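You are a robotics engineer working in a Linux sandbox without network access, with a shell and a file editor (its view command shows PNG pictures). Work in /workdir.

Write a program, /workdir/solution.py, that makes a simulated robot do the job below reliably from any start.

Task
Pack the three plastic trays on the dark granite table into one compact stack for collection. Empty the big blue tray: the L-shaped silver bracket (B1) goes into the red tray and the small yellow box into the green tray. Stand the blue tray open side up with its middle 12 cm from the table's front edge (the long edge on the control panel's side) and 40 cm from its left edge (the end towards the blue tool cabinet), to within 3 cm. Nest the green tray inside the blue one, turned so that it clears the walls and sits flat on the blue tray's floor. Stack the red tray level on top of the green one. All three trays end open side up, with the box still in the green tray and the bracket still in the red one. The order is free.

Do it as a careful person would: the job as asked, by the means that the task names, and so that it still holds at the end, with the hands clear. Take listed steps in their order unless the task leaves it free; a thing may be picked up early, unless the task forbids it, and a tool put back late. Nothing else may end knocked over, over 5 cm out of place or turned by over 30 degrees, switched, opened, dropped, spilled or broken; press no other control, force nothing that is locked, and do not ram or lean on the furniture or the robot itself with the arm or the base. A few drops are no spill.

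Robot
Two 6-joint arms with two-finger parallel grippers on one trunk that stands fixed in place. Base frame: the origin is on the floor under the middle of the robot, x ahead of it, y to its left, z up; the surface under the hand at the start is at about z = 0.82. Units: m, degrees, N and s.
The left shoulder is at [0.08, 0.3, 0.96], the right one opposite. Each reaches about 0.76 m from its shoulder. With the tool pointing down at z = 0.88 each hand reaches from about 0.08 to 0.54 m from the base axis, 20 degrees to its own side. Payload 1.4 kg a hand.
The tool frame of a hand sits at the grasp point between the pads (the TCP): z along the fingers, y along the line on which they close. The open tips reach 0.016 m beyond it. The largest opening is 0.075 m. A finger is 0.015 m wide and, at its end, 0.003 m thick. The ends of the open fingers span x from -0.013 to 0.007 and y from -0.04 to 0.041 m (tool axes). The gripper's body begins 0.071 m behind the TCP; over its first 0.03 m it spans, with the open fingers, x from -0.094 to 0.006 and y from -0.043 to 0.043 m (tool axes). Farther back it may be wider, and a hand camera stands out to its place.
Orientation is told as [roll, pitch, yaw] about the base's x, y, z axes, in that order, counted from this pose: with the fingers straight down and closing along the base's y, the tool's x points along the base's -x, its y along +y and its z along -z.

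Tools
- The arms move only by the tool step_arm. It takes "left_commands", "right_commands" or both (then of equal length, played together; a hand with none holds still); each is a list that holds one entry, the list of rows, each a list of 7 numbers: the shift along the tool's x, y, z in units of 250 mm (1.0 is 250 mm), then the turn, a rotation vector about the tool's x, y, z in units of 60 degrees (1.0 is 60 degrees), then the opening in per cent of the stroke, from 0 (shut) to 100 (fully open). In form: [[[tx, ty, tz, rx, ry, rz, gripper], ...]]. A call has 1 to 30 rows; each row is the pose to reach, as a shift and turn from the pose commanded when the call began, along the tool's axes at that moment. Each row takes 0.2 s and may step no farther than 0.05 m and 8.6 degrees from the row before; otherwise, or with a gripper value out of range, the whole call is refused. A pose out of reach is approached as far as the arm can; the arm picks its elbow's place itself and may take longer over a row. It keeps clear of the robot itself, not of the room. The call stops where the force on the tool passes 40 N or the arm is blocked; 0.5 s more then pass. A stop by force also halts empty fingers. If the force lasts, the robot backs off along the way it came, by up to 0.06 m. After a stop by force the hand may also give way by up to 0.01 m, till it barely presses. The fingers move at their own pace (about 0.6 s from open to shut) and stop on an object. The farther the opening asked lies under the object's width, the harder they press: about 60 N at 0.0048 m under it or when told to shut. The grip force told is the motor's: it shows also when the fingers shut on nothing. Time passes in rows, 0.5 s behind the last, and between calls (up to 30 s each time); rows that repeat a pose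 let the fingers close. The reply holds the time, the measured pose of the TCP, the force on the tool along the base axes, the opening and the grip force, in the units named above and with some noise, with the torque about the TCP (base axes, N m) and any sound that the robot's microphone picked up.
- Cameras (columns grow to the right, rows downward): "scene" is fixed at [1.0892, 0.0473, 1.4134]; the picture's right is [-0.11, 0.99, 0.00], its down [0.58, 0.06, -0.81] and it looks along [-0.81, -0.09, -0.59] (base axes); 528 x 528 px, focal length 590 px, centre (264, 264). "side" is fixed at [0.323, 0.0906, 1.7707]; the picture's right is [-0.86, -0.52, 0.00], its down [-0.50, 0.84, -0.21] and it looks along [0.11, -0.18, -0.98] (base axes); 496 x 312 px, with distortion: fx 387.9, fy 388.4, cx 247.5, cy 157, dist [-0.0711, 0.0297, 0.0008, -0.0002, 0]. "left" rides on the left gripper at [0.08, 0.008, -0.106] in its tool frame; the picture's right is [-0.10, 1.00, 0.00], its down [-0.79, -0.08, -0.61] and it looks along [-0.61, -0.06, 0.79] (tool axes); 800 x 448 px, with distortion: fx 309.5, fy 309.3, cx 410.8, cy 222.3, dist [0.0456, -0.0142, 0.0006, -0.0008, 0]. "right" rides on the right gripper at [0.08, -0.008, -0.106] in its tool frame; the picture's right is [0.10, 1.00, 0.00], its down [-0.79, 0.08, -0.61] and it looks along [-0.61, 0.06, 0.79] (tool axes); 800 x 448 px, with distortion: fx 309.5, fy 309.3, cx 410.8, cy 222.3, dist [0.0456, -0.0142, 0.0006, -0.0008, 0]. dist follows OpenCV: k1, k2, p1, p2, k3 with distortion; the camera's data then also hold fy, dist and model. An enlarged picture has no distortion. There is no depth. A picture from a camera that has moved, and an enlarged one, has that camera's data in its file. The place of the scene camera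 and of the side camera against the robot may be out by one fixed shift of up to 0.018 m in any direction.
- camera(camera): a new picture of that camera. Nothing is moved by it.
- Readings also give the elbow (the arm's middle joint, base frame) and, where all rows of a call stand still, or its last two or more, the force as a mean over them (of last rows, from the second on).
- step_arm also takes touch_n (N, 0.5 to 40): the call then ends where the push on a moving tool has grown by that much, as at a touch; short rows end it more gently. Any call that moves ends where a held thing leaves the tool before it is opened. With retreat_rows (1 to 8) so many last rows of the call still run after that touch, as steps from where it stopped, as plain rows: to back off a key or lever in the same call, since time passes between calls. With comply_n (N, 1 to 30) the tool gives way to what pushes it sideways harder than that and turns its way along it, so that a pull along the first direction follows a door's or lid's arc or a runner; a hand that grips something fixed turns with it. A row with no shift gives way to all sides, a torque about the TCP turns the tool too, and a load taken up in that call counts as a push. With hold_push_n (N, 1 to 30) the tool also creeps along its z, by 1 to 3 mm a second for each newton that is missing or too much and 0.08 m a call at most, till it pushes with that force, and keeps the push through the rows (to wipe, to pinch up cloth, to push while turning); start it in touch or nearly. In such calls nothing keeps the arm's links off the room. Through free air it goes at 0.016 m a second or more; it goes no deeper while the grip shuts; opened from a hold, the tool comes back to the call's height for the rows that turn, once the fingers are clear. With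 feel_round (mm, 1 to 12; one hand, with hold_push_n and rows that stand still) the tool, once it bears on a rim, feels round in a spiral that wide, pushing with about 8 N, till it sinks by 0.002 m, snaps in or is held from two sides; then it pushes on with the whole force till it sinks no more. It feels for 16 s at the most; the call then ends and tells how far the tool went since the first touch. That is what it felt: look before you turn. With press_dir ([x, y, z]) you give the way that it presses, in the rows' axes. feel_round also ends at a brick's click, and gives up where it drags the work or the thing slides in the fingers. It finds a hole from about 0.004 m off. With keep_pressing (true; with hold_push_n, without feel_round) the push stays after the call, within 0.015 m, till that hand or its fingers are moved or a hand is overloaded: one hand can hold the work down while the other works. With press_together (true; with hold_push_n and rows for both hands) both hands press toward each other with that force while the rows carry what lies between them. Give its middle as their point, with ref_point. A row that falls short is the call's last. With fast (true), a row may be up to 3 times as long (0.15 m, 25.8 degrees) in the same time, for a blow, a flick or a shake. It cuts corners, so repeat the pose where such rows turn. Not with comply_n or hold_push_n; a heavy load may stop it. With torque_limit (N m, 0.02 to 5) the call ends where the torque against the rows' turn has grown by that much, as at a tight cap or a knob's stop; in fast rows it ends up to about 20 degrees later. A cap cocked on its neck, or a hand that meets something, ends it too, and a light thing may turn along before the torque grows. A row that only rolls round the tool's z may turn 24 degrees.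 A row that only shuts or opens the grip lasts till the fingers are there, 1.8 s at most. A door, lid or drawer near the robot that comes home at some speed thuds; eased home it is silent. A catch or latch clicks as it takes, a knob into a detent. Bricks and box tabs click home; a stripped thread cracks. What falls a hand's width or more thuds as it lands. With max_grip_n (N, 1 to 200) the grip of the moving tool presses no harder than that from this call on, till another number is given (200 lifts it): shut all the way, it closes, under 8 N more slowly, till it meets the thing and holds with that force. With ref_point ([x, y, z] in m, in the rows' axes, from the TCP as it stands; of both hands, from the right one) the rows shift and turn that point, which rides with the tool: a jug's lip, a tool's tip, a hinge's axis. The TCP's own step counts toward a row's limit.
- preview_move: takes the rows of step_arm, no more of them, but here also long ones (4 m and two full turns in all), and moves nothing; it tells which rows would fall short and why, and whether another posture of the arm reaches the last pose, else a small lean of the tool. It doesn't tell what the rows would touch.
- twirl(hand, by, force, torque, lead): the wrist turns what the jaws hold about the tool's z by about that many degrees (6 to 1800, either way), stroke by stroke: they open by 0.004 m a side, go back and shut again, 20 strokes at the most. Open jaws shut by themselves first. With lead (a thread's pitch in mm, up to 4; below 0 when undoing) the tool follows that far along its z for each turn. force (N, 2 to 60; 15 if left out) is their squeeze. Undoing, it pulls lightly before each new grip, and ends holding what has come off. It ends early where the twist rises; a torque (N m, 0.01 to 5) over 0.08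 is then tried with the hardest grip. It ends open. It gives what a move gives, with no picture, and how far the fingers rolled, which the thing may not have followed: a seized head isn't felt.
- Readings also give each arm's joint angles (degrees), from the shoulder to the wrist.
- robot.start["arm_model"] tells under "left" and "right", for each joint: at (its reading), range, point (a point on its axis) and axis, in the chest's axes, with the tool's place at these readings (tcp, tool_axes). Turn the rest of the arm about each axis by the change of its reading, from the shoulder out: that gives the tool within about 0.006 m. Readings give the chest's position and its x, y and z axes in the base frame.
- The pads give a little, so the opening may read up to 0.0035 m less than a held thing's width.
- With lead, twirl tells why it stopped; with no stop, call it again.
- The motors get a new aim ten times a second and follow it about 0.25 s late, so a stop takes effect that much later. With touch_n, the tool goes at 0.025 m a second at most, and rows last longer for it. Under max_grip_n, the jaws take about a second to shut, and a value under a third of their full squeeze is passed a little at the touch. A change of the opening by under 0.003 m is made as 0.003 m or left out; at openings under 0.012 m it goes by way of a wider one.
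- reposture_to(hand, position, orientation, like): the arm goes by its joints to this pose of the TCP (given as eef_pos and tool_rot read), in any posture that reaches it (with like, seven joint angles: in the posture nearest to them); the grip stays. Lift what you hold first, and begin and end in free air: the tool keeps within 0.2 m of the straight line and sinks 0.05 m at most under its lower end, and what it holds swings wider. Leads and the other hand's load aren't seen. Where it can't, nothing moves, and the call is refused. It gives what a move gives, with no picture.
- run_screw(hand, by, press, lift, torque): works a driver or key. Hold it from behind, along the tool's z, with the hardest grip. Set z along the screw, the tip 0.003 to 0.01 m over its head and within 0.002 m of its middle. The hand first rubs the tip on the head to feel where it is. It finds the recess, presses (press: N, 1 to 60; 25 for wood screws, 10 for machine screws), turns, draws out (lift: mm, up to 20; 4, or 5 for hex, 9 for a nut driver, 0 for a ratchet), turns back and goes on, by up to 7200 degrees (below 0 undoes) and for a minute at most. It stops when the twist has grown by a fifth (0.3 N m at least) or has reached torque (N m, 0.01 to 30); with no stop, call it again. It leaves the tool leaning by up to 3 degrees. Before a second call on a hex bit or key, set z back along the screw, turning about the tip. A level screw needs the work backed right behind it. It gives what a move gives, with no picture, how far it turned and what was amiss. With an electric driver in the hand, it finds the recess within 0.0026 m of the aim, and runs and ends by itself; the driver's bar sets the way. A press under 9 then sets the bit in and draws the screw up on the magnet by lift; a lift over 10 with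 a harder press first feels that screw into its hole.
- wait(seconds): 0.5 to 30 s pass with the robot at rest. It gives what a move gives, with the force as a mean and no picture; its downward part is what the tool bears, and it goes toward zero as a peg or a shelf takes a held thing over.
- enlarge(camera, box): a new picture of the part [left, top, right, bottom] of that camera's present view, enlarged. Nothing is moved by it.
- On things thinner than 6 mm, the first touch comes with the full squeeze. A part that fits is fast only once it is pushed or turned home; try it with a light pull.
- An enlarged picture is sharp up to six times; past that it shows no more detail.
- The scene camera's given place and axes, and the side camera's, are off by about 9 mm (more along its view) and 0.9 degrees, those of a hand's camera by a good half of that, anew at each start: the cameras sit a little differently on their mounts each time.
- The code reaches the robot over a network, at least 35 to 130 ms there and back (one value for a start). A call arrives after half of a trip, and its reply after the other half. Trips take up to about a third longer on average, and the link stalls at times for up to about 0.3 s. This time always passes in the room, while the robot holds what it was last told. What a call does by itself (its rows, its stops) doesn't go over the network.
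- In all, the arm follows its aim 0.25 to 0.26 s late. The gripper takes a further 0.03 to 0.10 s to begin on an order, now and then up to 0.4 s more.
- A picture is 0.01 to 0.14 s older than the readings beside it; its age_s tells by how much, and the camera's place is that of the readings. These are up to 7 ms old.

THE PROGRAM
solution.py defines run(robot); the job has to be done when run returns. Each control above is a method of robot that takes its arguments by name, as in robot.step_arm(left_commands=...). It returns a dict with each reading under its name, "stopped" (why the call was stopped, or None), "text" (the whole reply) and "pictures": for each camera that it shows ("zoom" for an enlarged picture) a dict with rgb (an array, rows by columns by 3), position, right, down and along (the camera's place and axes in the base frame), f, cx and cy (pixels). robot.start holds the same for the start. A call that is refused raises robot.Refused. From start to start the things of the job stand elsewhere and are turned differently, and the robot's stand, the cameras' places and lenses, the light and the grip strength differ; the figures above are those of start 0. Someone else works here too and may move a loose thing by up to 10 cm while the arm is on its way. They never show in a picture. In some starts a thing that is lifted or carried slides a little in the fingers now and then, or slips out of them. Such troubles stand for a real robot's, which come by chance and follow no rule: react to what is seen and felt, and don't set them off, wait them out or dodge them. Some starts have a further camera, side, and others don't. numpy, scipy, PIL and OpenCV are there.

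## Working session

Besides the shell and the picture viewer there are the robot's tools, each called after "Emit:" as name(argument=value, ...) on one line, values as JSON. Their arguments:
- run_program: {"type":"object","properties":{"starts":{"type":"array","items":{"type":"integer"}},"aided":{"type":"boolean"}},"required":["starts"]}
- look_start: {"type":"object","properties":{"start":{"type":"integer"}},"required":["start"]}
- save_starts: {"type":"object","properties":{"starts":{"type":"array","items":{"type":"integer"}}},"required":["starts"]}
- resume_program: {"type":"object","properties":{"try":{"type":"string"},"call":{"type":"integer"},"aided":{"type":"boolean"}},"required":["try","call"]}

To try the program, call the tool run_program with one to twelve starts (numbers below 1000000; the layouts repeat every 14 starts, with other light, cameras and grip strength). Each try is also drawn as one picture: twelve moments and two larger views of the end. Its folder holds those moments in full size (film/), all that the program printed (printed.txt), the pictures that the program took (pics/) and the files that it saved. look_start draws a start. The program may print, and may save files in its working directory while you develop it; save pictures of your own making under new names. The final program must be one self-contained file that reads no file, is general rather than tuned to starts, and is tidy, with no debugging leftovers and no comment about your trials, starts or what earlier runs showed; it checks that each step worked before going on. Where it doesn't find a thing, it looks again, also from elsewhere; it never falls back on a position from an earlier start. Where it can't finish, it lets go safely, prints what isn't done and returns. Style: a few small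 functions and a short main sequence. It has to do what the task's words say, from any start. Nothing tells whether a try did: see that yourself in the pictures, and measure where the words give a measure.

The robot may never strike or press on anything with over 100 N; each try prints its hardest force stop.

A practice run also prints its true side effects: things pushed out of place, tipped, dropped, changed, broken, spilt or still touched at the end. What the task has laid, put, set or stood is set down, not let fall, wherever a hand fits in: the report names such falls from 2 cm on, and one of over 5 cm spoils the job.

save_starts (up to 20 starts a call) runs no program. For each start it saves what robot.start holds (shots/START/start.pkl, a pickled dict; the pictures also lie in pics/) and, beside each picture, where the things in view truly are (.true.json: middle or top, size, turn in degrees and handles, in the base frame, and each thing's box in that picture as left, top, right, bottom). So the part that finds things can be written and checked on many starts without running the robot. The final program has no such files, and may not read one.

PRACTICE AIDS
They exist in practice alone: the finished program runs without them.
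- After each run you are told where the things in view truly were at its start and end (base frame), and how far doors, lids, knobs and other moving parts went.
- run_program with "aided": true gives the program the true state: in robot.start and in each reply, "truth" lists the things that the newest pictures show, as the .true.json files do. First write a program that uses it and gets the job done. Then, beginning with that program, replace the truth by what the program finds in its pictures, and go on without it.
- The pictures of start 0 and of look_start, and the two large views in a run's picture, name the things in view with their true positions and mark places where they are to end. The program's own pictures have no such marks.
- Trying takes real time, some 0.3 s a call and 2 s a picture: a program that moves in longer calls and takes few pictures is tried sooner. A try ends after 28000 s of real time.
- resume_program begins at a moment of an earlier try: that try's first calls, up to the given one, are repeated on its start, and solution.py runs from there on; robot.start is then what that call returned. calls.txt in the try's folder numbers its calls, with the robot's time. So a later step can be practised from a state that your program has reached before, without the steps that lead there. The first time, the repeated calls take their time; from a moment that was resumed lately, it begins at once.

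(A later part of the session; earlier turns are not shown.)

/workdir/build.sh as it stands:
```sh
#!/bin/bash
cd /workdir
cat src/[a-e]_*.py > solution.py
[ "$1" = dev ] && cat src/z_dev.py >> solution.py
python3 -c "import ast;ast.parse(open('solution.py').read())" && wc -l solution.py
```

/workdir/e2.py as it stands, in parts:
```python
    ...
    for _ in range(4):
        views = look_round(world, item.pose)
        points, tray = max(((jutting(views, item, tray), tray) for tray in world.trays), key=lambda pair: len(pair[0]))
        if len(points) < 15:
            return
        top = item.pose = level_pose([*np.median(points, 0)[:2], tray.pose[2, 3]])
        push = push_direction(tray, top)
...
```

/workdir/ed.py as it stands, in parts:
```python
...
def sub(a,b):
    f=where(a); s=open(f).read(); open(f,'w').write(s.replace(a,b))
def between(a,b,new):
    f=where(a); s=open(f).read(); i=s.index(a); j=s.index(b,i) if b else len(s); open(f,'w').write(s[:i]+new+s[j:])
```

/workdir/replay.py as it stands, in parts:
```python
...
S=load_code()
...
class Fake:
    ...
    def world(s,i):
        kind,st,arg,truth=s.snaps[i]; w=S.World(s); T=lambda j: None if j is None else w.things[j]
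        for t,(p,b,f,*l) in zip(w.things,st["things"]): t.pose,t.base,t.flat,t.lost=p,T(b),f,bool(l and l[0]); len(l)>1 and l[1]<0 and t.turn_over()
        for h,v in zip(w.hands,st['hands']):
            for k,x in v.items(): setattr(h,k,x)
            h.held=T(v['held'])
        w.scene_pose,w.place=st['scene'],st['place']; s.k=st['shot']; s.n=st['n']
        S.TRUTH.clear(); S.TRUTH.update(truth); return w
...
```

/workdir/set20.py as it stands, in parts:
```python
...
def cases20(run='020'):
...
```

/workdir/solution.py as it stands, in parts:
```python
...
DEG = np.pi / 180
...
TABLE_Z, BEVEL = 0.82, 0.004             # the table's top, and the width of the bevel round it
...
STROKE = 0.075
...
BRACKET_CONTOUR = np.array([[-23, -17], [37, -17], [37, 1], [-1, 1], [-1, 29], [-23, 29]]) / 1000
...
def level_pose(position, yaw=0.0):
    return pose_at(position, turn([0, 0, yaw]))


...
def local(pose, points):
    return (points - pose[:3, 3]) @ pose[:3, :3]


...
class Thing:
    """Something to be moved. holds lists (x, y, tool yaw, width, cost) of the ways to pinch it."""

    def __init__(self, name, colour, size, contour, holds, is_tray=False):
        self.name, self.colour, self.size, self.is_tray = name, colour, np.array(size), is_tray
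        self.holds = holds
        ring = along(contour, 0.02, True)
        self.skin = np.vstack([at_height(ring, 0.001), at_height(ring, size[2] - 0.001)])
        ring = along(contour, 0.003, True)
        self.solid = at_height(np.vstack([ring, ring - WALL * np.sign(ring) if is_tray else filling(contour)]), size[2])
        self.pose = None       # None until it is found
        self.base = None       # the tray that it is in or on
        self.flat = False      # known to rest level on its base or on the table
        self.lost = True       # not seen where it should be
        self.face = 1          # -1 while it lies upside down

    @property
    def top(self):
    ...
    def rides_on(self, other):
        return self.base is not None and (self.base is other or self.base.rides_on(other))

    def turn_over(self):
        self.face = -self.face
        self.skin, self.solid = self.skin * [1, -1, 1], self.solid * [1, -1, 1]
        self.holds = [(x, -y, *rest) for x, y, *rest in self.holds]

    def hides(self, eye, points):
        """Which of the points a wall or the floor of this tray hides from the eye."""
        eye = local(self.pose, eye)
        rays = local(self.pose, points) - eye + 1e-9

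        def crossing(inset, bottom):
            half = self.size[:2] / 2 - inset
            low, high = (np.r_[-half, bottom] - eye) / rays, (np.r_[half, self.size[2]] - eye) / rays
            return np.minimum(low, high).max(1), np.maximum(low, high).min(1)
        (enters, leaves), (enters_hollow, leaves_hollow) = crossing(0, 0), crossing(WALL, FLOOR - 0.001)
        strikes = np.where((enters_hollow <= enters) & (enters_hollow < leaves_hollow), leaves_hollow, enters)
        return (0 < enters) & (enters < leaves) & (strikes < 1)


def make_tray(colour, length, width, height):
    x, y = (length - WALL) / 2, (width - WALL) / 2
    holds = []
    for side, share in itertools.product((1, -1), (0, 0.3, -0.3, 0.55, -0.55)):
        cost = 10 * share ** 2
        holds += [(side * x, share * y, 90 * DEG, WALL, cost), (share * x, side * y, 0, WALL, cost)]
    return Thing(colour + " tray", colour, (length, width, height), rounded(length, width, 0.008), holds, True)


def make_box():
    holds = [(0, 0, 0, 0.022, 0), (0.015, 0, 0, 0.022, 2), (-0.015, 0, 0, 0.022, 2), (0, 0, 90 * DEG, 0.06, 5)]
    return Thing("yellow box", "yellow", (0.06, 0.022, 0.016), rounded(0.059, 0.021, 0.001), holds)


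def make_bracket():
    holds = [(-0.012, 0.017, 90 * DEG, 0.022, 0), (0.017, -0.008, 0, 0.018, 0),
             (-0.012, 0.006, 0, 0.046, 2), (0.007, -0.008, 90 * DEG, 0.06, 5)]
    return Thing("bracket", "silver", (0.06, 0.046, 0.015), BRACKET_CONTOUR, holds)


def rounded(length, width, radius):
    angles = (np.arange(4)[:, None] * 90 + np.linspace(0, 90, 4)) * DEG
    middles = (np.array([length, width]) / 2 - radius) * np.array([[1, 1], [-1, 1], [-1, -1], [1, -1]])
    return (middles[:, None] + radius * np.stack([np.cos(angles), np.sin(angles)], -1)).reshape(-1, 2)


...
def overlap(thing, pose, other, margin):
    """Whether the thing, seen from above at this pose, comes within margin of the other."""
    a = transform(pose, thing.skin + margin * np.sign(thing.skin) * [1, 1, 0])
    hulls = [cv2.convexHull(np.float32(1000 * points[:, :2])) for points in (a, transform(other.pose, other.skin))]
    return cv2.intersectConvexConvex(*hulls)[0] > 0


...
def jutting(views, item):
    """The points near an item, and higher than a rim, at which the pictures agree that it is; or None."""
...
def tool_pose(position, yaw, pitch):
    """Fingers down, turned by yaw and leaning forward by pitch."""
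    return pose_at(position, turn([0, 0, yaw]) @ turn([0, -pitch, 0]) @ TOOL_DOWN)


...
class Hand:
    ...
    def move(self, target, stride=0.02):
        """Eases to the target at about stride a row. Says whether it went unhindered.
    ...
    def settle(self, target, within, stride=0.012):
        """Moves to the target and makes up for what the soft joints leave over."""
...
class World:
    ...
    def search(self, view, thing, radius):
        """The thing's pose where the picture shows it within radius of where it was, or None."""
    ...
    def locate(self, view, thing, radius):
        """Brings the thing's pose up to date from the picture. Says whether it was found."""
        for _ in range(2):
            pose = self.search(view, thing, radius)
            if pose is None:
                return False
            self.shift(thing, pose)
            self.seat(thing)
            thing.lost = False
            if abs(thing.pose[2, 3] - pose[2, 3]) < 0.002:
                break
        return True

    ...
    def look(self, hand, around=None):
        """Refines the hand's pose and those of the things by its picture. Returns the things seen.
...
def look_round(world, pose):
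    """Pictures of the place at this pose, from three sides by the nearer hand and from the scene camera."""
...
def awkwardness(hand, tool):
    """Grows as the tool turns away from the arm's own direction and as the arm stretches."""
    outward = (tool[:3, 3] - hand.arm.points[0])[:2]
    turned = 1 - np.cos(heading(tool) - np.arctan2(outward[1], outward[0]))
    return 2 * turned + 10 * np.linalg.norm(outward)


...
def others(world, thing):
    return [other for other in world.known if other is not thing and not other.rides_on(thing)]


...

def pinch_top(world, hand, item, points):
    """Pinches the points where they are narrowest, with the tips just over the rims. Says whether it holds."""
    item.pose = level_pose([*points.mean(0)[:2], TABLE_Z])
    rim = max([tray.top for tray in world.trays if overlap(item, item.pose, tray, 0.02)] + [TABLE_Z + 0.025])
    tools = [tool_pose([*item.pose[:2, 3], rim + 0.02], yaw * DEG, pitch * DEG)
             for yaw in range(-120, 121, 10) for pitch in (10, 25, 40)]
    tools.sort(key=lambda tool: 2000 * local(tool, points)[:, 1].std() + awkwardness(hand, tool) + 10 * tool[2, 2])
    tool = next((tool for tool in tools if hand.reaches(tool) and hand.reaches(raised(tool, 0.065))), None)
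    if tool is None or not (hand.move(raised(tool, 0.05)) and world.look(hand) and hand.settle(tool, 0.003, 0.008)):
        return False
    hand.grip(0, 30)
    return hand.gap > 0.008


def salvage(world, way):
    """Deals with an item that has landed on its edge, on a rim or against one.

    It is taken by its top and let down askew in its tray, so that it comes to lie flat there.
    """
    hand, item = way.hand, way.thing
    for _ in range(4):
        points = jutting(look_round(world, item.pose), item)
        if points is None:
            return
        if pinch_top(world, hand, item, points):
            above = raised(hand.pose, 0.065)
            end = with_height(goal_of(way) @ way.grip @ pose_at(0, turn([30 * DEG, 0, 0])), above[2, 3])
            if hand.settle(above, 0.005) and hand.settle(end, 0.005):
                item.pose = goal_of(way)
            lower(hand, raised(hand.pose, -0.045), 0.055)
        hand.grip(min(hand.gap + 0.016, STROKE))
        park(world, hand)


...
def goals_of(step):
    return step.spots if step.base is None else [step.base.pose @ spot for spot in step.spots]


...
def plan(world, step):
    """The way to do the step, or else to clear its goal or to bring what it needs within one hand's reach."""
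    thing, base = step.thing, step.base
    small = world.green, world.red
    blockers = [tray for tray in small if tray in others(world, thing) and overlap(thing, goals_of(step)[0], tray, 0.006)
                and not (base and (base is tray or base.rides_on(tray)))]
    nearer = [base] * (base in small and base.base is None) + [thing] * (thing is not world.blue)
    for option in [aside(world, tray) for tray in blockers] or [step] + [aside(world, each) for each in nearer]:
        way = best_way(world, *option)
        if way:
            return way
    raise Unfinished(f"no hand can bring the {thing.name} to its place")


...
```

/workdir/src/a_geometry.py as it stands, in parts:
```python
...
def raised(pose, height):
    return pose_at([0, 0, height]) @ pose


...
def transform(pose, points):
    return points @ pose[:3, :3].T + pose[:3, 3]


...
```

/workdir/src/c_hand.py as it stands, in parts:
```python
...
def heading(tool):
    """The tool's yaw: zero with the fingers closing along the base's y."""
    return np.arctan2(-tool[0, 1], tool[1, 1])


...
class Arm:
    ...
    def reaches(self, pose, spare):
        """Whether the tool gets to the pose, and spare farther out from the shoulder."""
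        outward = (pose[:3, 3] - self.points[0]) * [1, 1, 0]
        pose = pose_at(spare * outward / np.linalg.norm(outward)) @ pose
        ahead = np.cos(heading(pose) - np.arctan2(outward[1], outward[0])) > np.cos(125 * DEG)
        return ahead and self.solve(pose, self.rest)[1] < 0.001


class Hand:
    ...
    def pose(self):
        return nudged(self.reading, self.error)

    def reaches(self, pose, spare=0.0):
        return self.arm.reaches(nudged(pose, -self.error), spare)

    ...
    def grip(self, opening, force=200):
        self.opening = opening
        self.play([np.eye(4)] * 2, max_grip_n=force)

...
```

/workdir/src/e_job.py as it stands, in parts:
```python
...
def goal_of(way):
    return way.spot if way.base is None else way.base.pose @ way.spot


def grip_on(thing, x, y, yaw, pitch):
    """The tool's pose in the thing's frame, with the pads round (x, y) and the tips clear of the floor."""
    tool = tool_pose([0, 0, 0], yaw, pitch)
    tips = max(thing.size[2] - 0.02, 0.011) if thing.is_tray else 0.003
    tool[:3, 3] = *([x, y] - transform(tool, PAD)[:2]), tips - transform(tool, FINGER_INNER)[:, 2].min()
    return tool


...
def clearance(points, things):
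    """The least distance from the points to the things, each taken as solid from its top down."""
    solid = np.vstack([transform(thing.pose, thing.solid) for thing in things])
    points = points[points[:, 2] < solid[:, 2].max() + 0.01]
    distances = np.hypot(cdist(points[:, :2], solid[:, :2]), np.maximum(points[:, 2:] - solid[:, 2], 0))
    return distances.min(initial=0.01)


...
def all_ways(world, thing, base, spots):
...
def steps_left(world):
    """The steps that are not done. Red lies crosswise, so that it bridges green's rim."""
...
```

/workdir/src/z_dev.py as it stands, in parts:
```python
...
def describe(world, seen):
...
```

View /workdir/runs/022_start51/film.png

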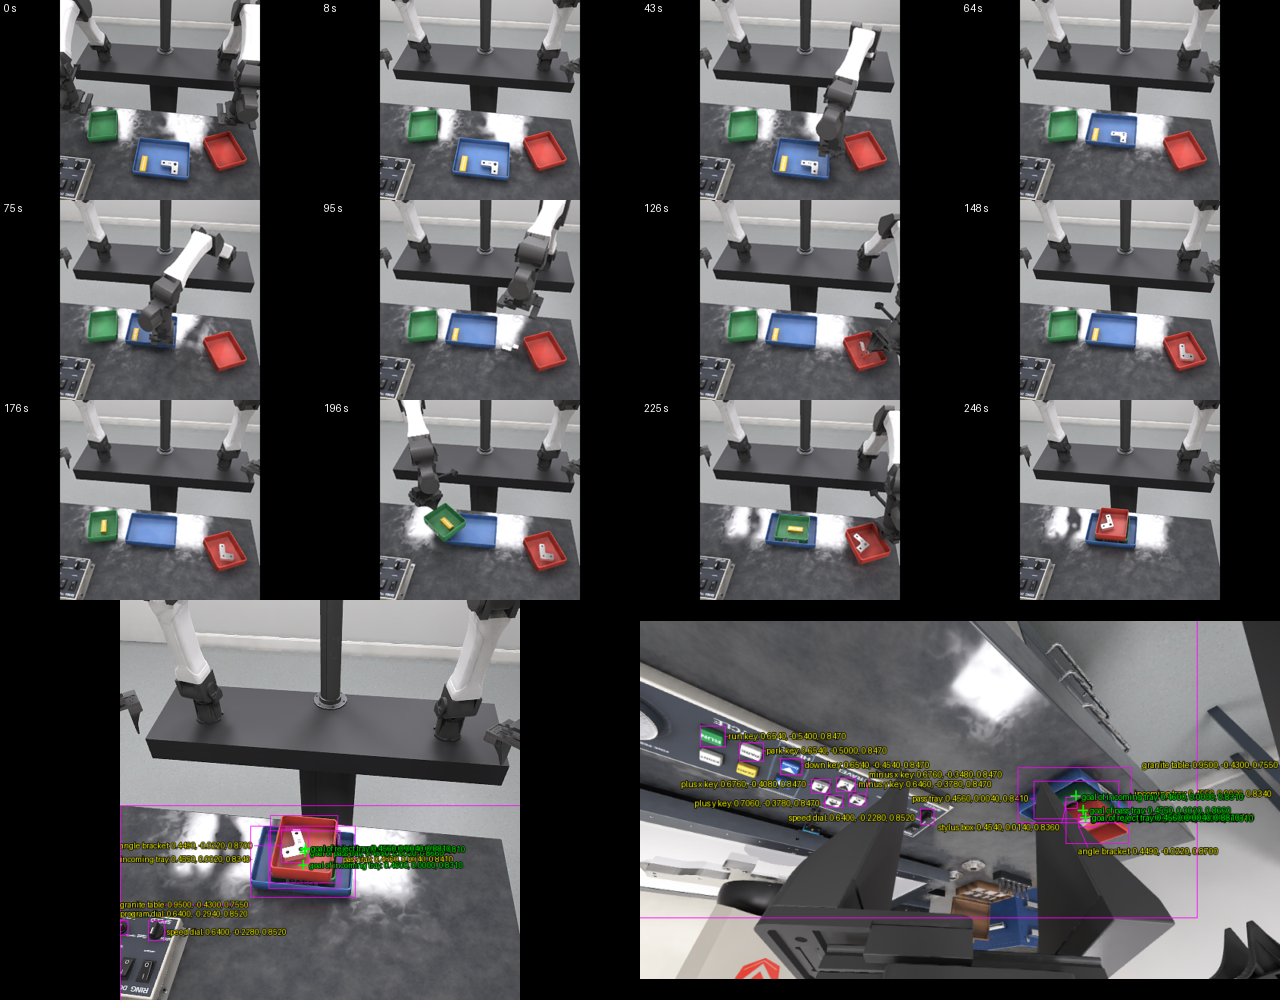

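```bash
cd /workdir && cp solution.py good_022.py && cp -r src src_bak4 && for s in 1 5 6; do echo == $s; grep -a '^INJECT\|^PLAN' runs/021_start$s/dev.txt | cut -c1-150 | tail -22; done; cat replay.py; cat ed.py
```

```text
== 1
PLAN bracket -> red tray left grip (12,-8,20) pitch 25 heading -90 -> -41 cost 12.6 0.1s
INJECT drop ket T180 z(0,15) blu-15
INJECT end ket T180 z(0,15) blu-15
PLAN yellow box -> green tray right grip (-4,0,20) pitch 15 heading 0 -> -28 cost 11.4 0.3s
INJECT drop box T90 z(0,22) gre-24
INJECT end box T90 z(0,22) gre-23
PLAN bracket none
PLAN bracket none
PLAN yellow box -> green tray right grip (-0,-4,20) pitch 15 heading 83 -> -28 cost 15.2 1.5s
INJECT drop box T90 z(0,22) blu-60
INJECT end box T90 z(0,22) blu-59
PLAN bracket none
PLAN bracket none
PLAN red tray -> None left grip (-61,4,32) pitch 15 heading -41 -> -0 cost 9.2 0.2s
PLAN bracket none
PLAN red tray -> None left grip (61,4,32) pitch 15 heading -0 -> -0 cost 8.2 0.1s
PLAN bracket none
PLAN red tray -> None left grip (61,4,32) pitch 15 heading -0 -> -0 cost 8.3 0.1s
PLAN bracket none
PLAN red tray -> None left grip (61,4,32) pitch 15 heading -0 -> -0 cost 8.2 0.1s
PLAN bracket none
PLAN red tray -> None left grip (61,4,32) pitch 15 heading -0 -> -0 cost 8.2 0.1s
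== 5
PLAN blue tray -> None left grip (-94,-4,28) pitch 15 heading 0 -> 0 cost 9.8 0.0s
PLAN bracket -> red tray left grip (-12,13,20) pitch 15 heading 0 -> 6 cost 10.5 0.1s
INJECT drop ket T90 z(-23,50) red-23
INJECT pinch@60 ket T90 z(-23,50) red-23 gap 1
INJECT pinch@74 ket T90 z(-23,50) red-24 gap 0
INJECT pinch@89 ket T90 z(-23,50) red-25 gap 0
INJECT pinch@104 ket T90 z(-23,50) red-27 gap 0
INJECT end ket T90 z(-23,50) red-27
== 6
PLAN bracket -> red tray left grip (-12,13,20) pitch 15 heading 8 -> -57 cost 11.5 0.2s
INJECT drop ket T43 z(4,56) red+19
INJECT pinch@147 ket T43 z(4,56) red+19 gap 17
INJECT end ket T0 z(4,19) red+50
PLAN bracket -> red tray left grip (13,-8,20) pitch 15 heading -64 -> -9 cost 10.5 0.1s
INJECT drop ket T90 z(4,50) blu+34
INJECT pinch@191 ket T90 z(4,50) blu+34 gap 15
INJECT end ket T0 z(4,19) red+37
PLAN yellow box -> green tray right grip (11,0,20) pitch 15 heading 40 -> -26 cost 12.5 0.3s
PLAN bracket -> red tray left grip (-12,21,20) pitch 15 heading -86 -> -56 cost 11.4 0.2s
INJECT drop ket T90 z(-23,50) blu-8
INJECT pinch@240 ket T90 z(-23,50) blu-9 gap 14
INJECT pinch@261 ket T180 z(4,19) red+15 gap 0
INJECT pinch@276 ket T180 z(4,19) red+16 gap 0
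INJECT pinch@291 ket T180 z(4,19) red+17 gap 0
INJECT end ket T180 z(4,19) red+17
PLAN blue tray -> None right grip (-94,4,28) pitch 15 heading -4 -> -0 cost 9.0 0.0s
PLAN yellow box -> green tray right grip (11,0,20) pitch 15 heading 39 -> -26 cost 12.5 0.3s
PLAN yellow box -> green tray right grip (11,0,20) pitch 15 heading 40 -> -26 cost 12.5 0.3s
PLAN yellow box -> green tray right grip (11,0,20) pitch 15 heading 40 -> -26 cost 12.5 0.3s
PLAN yellow box -> green tray right grip (11,0,20) pitch 15 heading 40 -> -26 cost 12.5 0.3s
PLAN yellow box -> green tray right grip (11,0,20) pitch 15 heading 40 -> -26 cost 12.5 0.3s
import pickle,glob,cv2,numpy as np,os,sys,importlib.util
def load_code():
    src=''.join(open(f).read() for f in sorted(glob.glob('/workdir/src/[a-e]_*.py')))
    dev=open('/workdir/src/z_dev.py').read(); src+=dev[:dev.index('class Spy')]
    m=type(sys)('S'); exec(compile(src,'S','exec'),m.__dict__); return m
S=load_code()
rgb=lambda f: cv2.imread(f)[:,:,::-1].copy()
class Fake:
    def __init__(s,d):
        s.d=d; s.start,s.shots,s.snaps=pickle.load(open(d+'/snaps.pkl','rb'))
        for c,p in s.start['pictures'].items(): p['rgb']=rgb(f'{d}/pics/000_{c}.png')
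        s.files=[f for f in sorted(glob.glob(d+'/pics/*.png'),key=lambda f:int(os.path.basename(f).split('_')[0])) if not os.path.basename(f).startswith('000')]
        assert len(s.files)==len(s.shots),(len(s.files),len(s.shots)); s.k=0; s.n=0
    def pic(s,k): c,p=s.shots[k]; return dict(p,rgb=rgb(s.files[k]))
    def camera(s,**k):
        s.k+=1; c=s.shots[s.k-1][0]; p=s.pic(s.k-1); return {'pictures':{c:p,'zoom':p,'scene':p}}
    enlarge=camera
    def world(s,i):
        kind,st,arg,truth=s.snaps[i]; w=S.World(s); T=lambda j: None if j is None else w.things[j]
        for t,(p,b,f,*l) in zip(w.things,st["things"]): t.pose,t.base,t.flat,t.lost=p,T(b),f,bool(l and l[0]); len(l)>1 and l[1]<0 and t.turn_over()
        for h,v in zip(w.hands,st['hands']):
            for k,x in v.items(): setattr(h,k,x)
            h.held=T(v['held'])
        w.scene_pose,w.place=st['scene'],st['place']; s.k=st['shot']; s.n=st['n']
        S.TRUTH.clear(); S.TRUTH.update(truth); return w
    def find(s,n):
        for i,(kind,st,arg,_) in enumerate(s.snaps):
            if st['n']+(0 if kind=='scan' else 1 if arg[1] is None else 2)==n: return i
    def play(s,i):
        kind,st,arg,truth=s.snaps[i]; w=s.world(i)
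        if kind=='scan':
            s.k-=1; v=w.scene_view() if s.shots[s.k][0] in('scene','zoom') else None
            return w,v,w.scan(v),None
        h=w.hands[arg[0]=='right']; seen=w.look(h,arg[1]); return w,h.last_view,seen,h
def runs(*ns): return [d for n in ns for d in sorted(glob.glob(f'/workdir/runs/{n}_*')) if os.path.exists(d+'/snaps.pkl')]
import glob
def where(a):
    hits=[f for f in sorted(glob.glob('/workdir/src/*.py')) for _ in range(open(f).read().count(a))]
    assert len(hits)==1,(hits,a); return hits[0]
def sub(a,b):
    f=where(a); s=open(f).read(); open(f,'w').write(s.replace(a,b))
def between(a,b,new):
    f=where(a); s=open(f).read(); i=s.index(a); j=s.index(b,i) if b else len(s); open(f,'w').write(s[:i]+new+s[j:])
```

```bash
cd /workdir && export OMP_NUM_THREADS=1 && cat > t31.py <<'E'
from replay import *
F=Fake('/workdir/runs/021_start1')
i=len(F.snaps)-1
w=F.world(i)
print(S.describe(w,[]))
step=S.steps_left(w)[0]
out=[]
for way in S.all_ways(w,*step):
    start,end=w.bracket.pose@way.grip,S.goal_of(way)@way.grip
    parts=way.hand.parts(way.opening)
    out.append((way,start))
seen={}
for way,start in out:
    k=(way.hand.side,tuple(np.round(way.grip[:3].ravel(),3)))
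    if k in seen: continue
    parts=way.hand.parts(way.opening)
    seen[k]=1
    r=way.hand.reaches(start,0.008) and way.hand.reaches(S.raised(start,.055),.008)
    if r: print(way.hand.side,'w%.0f'%(way.width*1000),'head %.0f pitch %.0f'%(S.heading(start)/S.DEG,np.arccos(-way.grip[2,2])/S.DEG),'clear',['%.1f'%(1000*S.clearance(S.transform(start,parts),[t])) for t in w.known])
E
python3 t31.py; ls runs/021_start1/*.jpg | tail -3
```

```text
blu (462,-47,0) -90 t0 e(0,-1,0)0 T0 | gre (449,-342,0) 17 t0 e(-0,-4,0)1 T0 | red (462,188,0) 90 t0 e(-0,0,0)0 T0 | yel (465,-206,0) -125 t0 e(-3,-4,-3)-2 T90 | bra (465,62,0) -35 t0 e(1,-1,0)1 T180
left w22 head 55 pitch 5 clear ['0.6', '10.0', '10.0', '10.0', '2.1']
left w22 head 55 pitch 5 clear ['0.2', '10.0', '10.0', '10.0', '5.7']
left w22 head 55 pitch 15 clear ['0.2', '10.0', '10.0', '10.0', '6.3']
left w22 head 55 pitch 25 clear ['0.3', '10.0', '10.0', '10.0', '6.5']
left w22 head 55 pitch 35 clear ['0.3', '10.0', '10.0', '10.0', '6.5']
left w22 head 55 pitch 45 clear ['0.2', '10.0', '10.0', '10.0', '6.5']
left w22 head -125 pitch 5 clear ['0.2', '10.0', '10.0', '10.0', '5.2']
left w22 head -125 pitch 5 clear ['0.9', '10.0', '10.0', '10.0', '5.9']
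left w22 head -125 pitch 15 clear ['0.4', '10.0', '10.0', '10.0', '5.5']
left w22 head -125 pitch 25 clear ['0.2', '10.0', '10.0', '10.0', '4.8']
left w22 head -125 pitch 35 clear ['0.2', '10.0', '2.4', '10.0', '3.6']
left w22 head -125 pitch 45 clear ['0.3', '10.0', '1.7', '10.0', '2.0']
left w18 head -35 pitch 5 clear ['0.1', '10.0', '10.0', '10.0', '6.5']
left w18 head -35 pitch 15 clear ['0.4', '10.0', '10.0', '10.0', '6.5']
left w18 head -35 pitch 25 clear ['0.7', '10.0', '10.0', '10.0', '6.5']
left w18 head -35 pitch 35 clear ['0.4', '10.0', '10.0', '10.0', '5.4']
left w18 head -35 pitch 45 clear ['0.2', '10.0', '7.3', '10.0', '3.4']
left w46 head -35 pitch 5 clear ['0.2', '10.0', '10.0', '10.0', '6.5']
left w46 head -35 pitch 15 clear ['0.3', '10.0', '10.0', '10.0', '6.5']
left w46 head -35 pitch 25 clear ['0.4', '10.0', '7.3', '10.0', '6.5']
left w46 head -35 pitch 35 clear ['0.2', '10.0', '3.5', '10.0', '6.5']
left w46 head -35 pitch 45 clear ['0.2', '10.0', '1.3', '10.0', '6.5']
left w60 head 55 pitch 5 clear ['0.4', '10.0', '2.3', '10.0', '6.5']
left w60 head 55 pitch 5 clear ['0.4', '10.0', '7.3', '10.0', '6.5']
left w60 head 55 pitch 15 clear ['0.3', '10.0', '10.0', '10.0', '6.5']
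left w60 head 55 pitch 25 clear ['0.4', '10.0', '10.0', '10.0', '6.5']
left w60 head 55 pitch 35 clear ['0.3', '10.0', '10.0', '10.0', '6.5']
left w60 head 55 pitch 45 clear ['0.2', '10.0', '10.0', '10.0', '6.5']
left w60 head -125 pitch 5 clear ['0.3', '10.0', '10.0', '10.0', '6.5']
left w60 head -125 pitch 5 clear ['0.4', '10.0', '10.0', '10.0', '6.5']
left w60 head -125 pitch 15 clear ['0.0', '10.0', '10.0', '10.0', '6.5']
left w60 head -125 pitch 25 clear ['0.5', '10.0', '7.6', '10.0', '6.5']
left w60 head -125 pitch 35 clear ['0.4', '10.0', '2.7', '10.0', '6.5']
right w22 head 55 pitch 25 clear ['0.3', '10.0', '10.0', '10.0', '6.5']
right w22 head 55 pitch 35 clear ['0.3', '10.0', '10.0', '10.0', '6.5']
right w22 head 55 pitch 45 clear ['0.2', '10.0', '10.0', '10.0', '6.5']
right w60 head 55 pitch 25 clear ['0.4', '10.0', '10.0', '10.0', '6.5']
right w60 head 55 pitch 35 clear ['0.3', '10.0', '10.0', '10.0', '6.5']
right w60 head 55 pitch 45 clear ['0.2', '10.0', '10.0', '10.0', '6.5']
runs/021_start1/v197_80.jpg
runs/021_start1/v199_81.jpg
runs/021_start1/v200_82.jpg
```

```bash
cd /workdir && export OMP_NUM_THREADS=1 && cat > t32.py <<'E'
from replay import *
import itertools
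F=Fake('/workdir/runs/021_start1')
w=F.world(len(F.snaps)-1); b=w.bracket; D=S.DEG
res=[]
for x,y,yaw,wd in [(x,y,0,.018) for x in (.008,.010,.012,.014) for y in (-.008,-.010,-.012)]+[(x,y,90*D,.022) for y in (.009,.011,.013) for x in (-.012,-.014,-.016)]+[(x,y,0,.046) for x in (-.016,-.02,-.023) for y in (.006,.003)]+[(x,y,90*D,.06) for y in (-.012,-.015,-.017) for x in (.007,.004)]:
  for flip,p,h in itertools.product((0,np.pi),(-5,5,15,25,35,45),w.hands):
    g=S.grip_on(b,x,y*b.face,yaw+flip,p*D); st=b.pose@g
    c=S.clearance(S.transform(st,h.parts(min(wd+.013,.075))),w.known)
    if c>.001 and h.reaches(st,.008): res.append((round(c*1000,1),x,y,round(yaw/D),wd,round(flip/D),p,h.side))
for r in sorted(res)[::-1][:14]: print(r)
E
python3 t32.py
```

```text
(np.float64(2.5), 0.014, -0.012, 0, 0.018, 0, 35, 'left')
(np.float64(2.0), 0.012, -0.012, 0, 0.018, 0, 25, 'left')
(np.float64(1.9), 0.014, -0.01, 0, 0.018, 0, 45, 'left')
(np.float64(1.8), 0.012, -0.01, 0, 0.018, 0, 35, 'left')
(np.float64(1.8), 0.012, -0.012, 0, 0.018, 0, 35, 'left')
(np.float64(1.7), 0.014, -0.012, 0, 0.018, 0, 45, 'left')
(np.float64(1.7), -0.016, 0.009, 90, 0.022, 0, -5, 'left')
(np.float64(1.6), 0.012, -0.012, 0, 0.018, 0, 15, 'left')
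(np.float64(1.4), 0.014, -0.012, 0, 0.018, 0, 25, 'left')
(np.float64(1.4), 0.004, -0.015, 90, 0.06, 180, 15, 'left')
(np.float64(1.3), 0.01, -0.01, 0, 0.018, 0, 25, 'left')
(np.float64(1.3), 0.007, -0.017, 90, 0.06, 180, 15, 'left')
(np.float64(1.3), -0.016, 0.013, 90, 0.022, 180, 15, 'left')
(np.float64(1.2), 0.014, -0.008, 0, 0.018, 0, 45, 'left')
```

```bash
cd /workdir && cat > p1.py <<'E'
from ed import *
sub('''    """Something to be moved. holds lists (x, y, tool yaw, width, cost) of the ways to pinch it."""

    def __init__(self, name, colour, size, contour, holds, is_tray=False):
        self.name, self.colour, self.size, self.is_tray = name, colour, np.array(size), is_tray
        self.holds = holds
''','''    """Something to be moved. holds lists (x, y, tool yaw, width, cost) of the ways to pinch it.

    An item, which is a thing but no tray, can lie in a second way. flip scales its shape to that one.
    """

    def __init__(self, name, colour, size, contour, holds, flip=None):
        is_tray = self.is_tray = flip is None
        self.name, self.colour, self.size, self.holds, self.flip = name, colour, np.array(size), holds, flip
''')
sub('''self.face = 1          # -1 while it lies upside down''','''self.face = 1          # -1 while it lies upside down or on its side''')
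between('''        self.face = -self.face
''','''    def hides(''','''        scale = np.array(self.flip, float) ** self.face
        self.face, self.size = -self.face, self.size * np.abs(scale)
        self.skin, self.solid = self.skin * scale, self.solid * scale
        self.holds = [(x, y * scale[1], yaw, width if yaw else width * abs(scale[1]), cost)
                      for x, y, yaw, width, cost in self.holds]

''')
sub('''rounded(length, width, 0.008), holds, True)''','''rounded(length, width, 0.008), holds)''')
sub('''rounded(0.059, 0.021, 0.001), holds)''','''rounded(0.059, 0.021, 0.001), holds, (1, 8 / 11, 11 / 8))''')
sub('''             (-0.012, 0.006, 0, 0.046, 2), (0.007, -0.008, 90 * DEG, 0.06, 5)]
    return Thing("bracket", "silver", (0.06, 0.046, 0.015), BRACKET_CONTOUR, holds)''',
'''             (-0.012, 0.006, 0, 0.046, 2), (0.007, -0.008, 90 * DEG, 0.06, 5),
             (-0.015, 0.01, 90 * DEG, 0.022, 8), (0.013, -0.011, 0, 0.018, 8)]
    return Thing("bracket", "silver", (0.06, 0.046, 0.015), BRACKET_CONTOUR, holds, (1, -1, 1))''')
sub('''            pose = self.search(view, thing, radius)
            if pose is None:
                return False
''','''            pose = self.search(view, thing, radius)
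            if pose is None and thing is self.box:
                thing.turn_over()
                pose = self.search(view, thing, radius)
                if pose is None:
                    thing.turn_over()
            if pose is None:
                return False
''')
between('''def pinch_top(''','''def salvage(''','''def pinch_top(world, hand, item, points):
    """Pinches the points where they are narrowest, as low as the trays allow. Says whether it holds."""
    item.pose = level_pose([*points.mean(0)[:2], TABLE_Z])
    swept = np.vstack([hand.parts(opening) for opening in np.arange(STROKE, 0.01, -0.01)])
    tools = [tool_pose(raised(item.pose, z)[:3, 3], yaw * DEG, pitch * DEG)
             for z in (0.036, 0.048, 0.055, 0.062) for yaw in range(-120, 121, 10) for pitch in (10, 25, 40)]
    tools.sort(key=lambda tool: 2000 * local(tool, points)[:, 1].std() + awkwardness(hand, tool)
               + 10 * tool[2, 2] + 100 * tool[2, 3])
    tool = next((tool for tool in tools if clearance(transform(tool, swept), world.trays) > 0.003
                 and hand.reaches(tool) and hand.reaches(raised(tool, 0.065))), None)
    if tool is None or not (hand.move(raised(tool, 0.06)) and world.look(hand) and hand.settle(tool, 0.003, 0.008)):
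        return False
    hand.grip(0, 30)
    return hand.gap > 0.008


def lies_flat(world, views, item):
    """Whether three pictures agree on where the item lies."""
    return any(world.locate(view, item, 0.1) and sum(world.locate(each, item, 0) for each in views) > 2
               for view in views[1:3])


''')
sub('''        points = jutting(look_round(world, item.pose), item)
        if points is None:
            return
''','''        views = look_round(world, item.pose)
        points = jutting(views, item)
        if points is None or lies_flat(world, views, item):
            return
''')
sub('''    blockers = [tray for tray in small if tray in others(world, thing) and overlap(thing, goals_of(step)[0], tray, 0.006)
                and not (base and (base is tray or base.rides_on(tray)))]
''','''    blockers = [tray for tray in others(world, thing) if tray in small and overlap(thing, goal, tray, 0.006)
                and not (base and (base is tray or base.rides_on(tray)))]
''')
sub('''    thing, base = step.thing, step.base
    small = world.green, world.red
''','''    thing, base, goal = step.thing, step.base, goals_of(step)[0]
    small = world.green, world.red
''')
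E
python3 p1.py && ./build.sh && awk 'length>120{print FILENAME": "FNR": "length}' solution.py; cat set20.py | head -40
```

```text
1322 solution.py
from replay import *
import re
def cases20(run='020'):
    out=[]
    for d in sorted(runs(run),key=lambda d:int(d.split('start')[1])):
        f=Fake(d); sn=f.snaps; i=0
        while i+2<len(sn):
            tri=sn[i:i+3]
            ok=all(s[0]=='look' and s[2][1] is None and all(h['held'] is None for h in s[1]['hands']) for s in tri) and tri[0][1]['place'] is not None
            lost=[k for k in (3,4) if sn[i][1]['things'][k][3]]
            z=[s[1]['hands'][s[2][0]=='right']['reading'][2,3] for s in tri] if ok else [0]
            if ok and lost and all(abs(x-.96)<.012 for x in z):
                views=[]
                for j in range(i,i+3): w,v,_,h=f.play(j); views.append(v)
                k=f.k
                while f.shots[k][0]!='zoom' and k<f.k+3: k+=1
                if f.shots[k][0]=='zoom':
                    views.append(S.View(f.pic(k),w.scene_pose)); name=S.NAMES[lost[-1]]
                    out.append((d.split('start')[1]+'/%d'%sn[i][1]['n'],name,w,views,sn[i][1]['things'][lost[-1]][0],sn[i+2][3][name]))
                i+=3
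            else: i+=1
    return out
```

```bash
cd /workdir && export OMP_NUM_THREADS=1 && python3 - <<'E'
from ed import *
sub('''    item.pose = level_pose([*points.mean(0)[:2], TABLE_Z])
''','''    item.pose, item.lost = level_pose([*points.mean(0)[:2], TABLE_Z]), True
''')
E
cat > t33.py <<'E'
from set20 import *
import sys,time
for run in ('020','021'):
  for name,n,w,views,pose,tr in cases20(run):
    it=w.bracket if 'bracket' in n else w.box; it.pose=pose; it.lost=True
    p=S.jutting(views,it); t=time.time(); fl=S.lies_flat(w,views,it); t=time.time()-t
    flat=tr['foot_top_z'][1]<.848
    if fl!=flat or (fl and n.endswith('box')): print(run,name,n[-3:],'T%d'%tr['tilt'],S.f3(np.array(tr['foot_top_z'])-.82),'jut',p is not None,'flat',fl,it.face,'%.1fs'%t)
    else: print('.',end='')
E
python3 t33.py
```

```text
bash:  7261 Killed                     python3 t33.py
```

```bash
cd /workdir && export OMP_NUM_THREADS=1 && sed -i "s/out.append((d.split('start')\[1\]\(.*\)))$/yield (d.split('start')[1]\1)/; s/^    return out//" set20.py && grep -n yield set20.py && timeout 560 python3 -u t33.py
```

```text
19:                    yield (d.split('start')[1]+'/%d'%sn[i][1]['n'],name,w,views,sn[i][1]['things'][lost[-1]][0],sn[i+2][3][name])
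.020 0/74 box T180 (0,16) jut False flat True 1 0.1s
.........020 1/114 box T0 (4,20) jut False flat True 1 0.2s
...........020 3/119 box T180 (4,20) jut False flat True 1 0.2s
....020 4/121 box T0 (4,20) jut False flat True 1 0.2s
....020 5/75 box T90 (0,22) jut False flat True 1 0.2s
...........020 7/99 box T180 (0,16) jut False flat False 1 0.2s
.............021 0/98 box T0 (4,20) jut False flat True 1 0.2s
......021 0/267 box T90 (0,22) jut False flat True 1 0.2s
021 0/298 box T90 (4,26) jut False flat True -1 0.2s
.021 1/73 box T90 (0,22) jut False flat True 1 0.2s
021 1/101 box T90 (0,22) jut False flat True 1 0.2s
....021 3/126 box T90 (0,22) jut False flat True 1 0.1s
....021 3/239 box T0 (4,20) jut False flat True 1 0.1s
....021 4/103 box T180 (4,20) jut False flat True 1 0.2s
....021 4/203 box T0 (0,16) jut True flat True 1 0.2s
021 4/220 box T0 (0,16) jut True flat True 1 0.2s
021 4/235 box T0 (0,16) jut True flat True 1 0.1s
021 4/252 box T0 (0,16) jut True flat True 1 0.2s
............021 6/112 box T90 (0,22) jut False flat True -1 0.2s
...........021 8/140 box T0 (0,16) jut False flat True 1 0.2s
.....021 8/274 box T180 (4,20) jut False flat True 1 0.1s
.....021 9/88 box T180 (0,16) jut False flat True 1 0.2s
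..........
```

```bash
cd /workdir && ./build.sh dev && cat x_drop.py >> solution.py
```

```text
1434 solution.py
```

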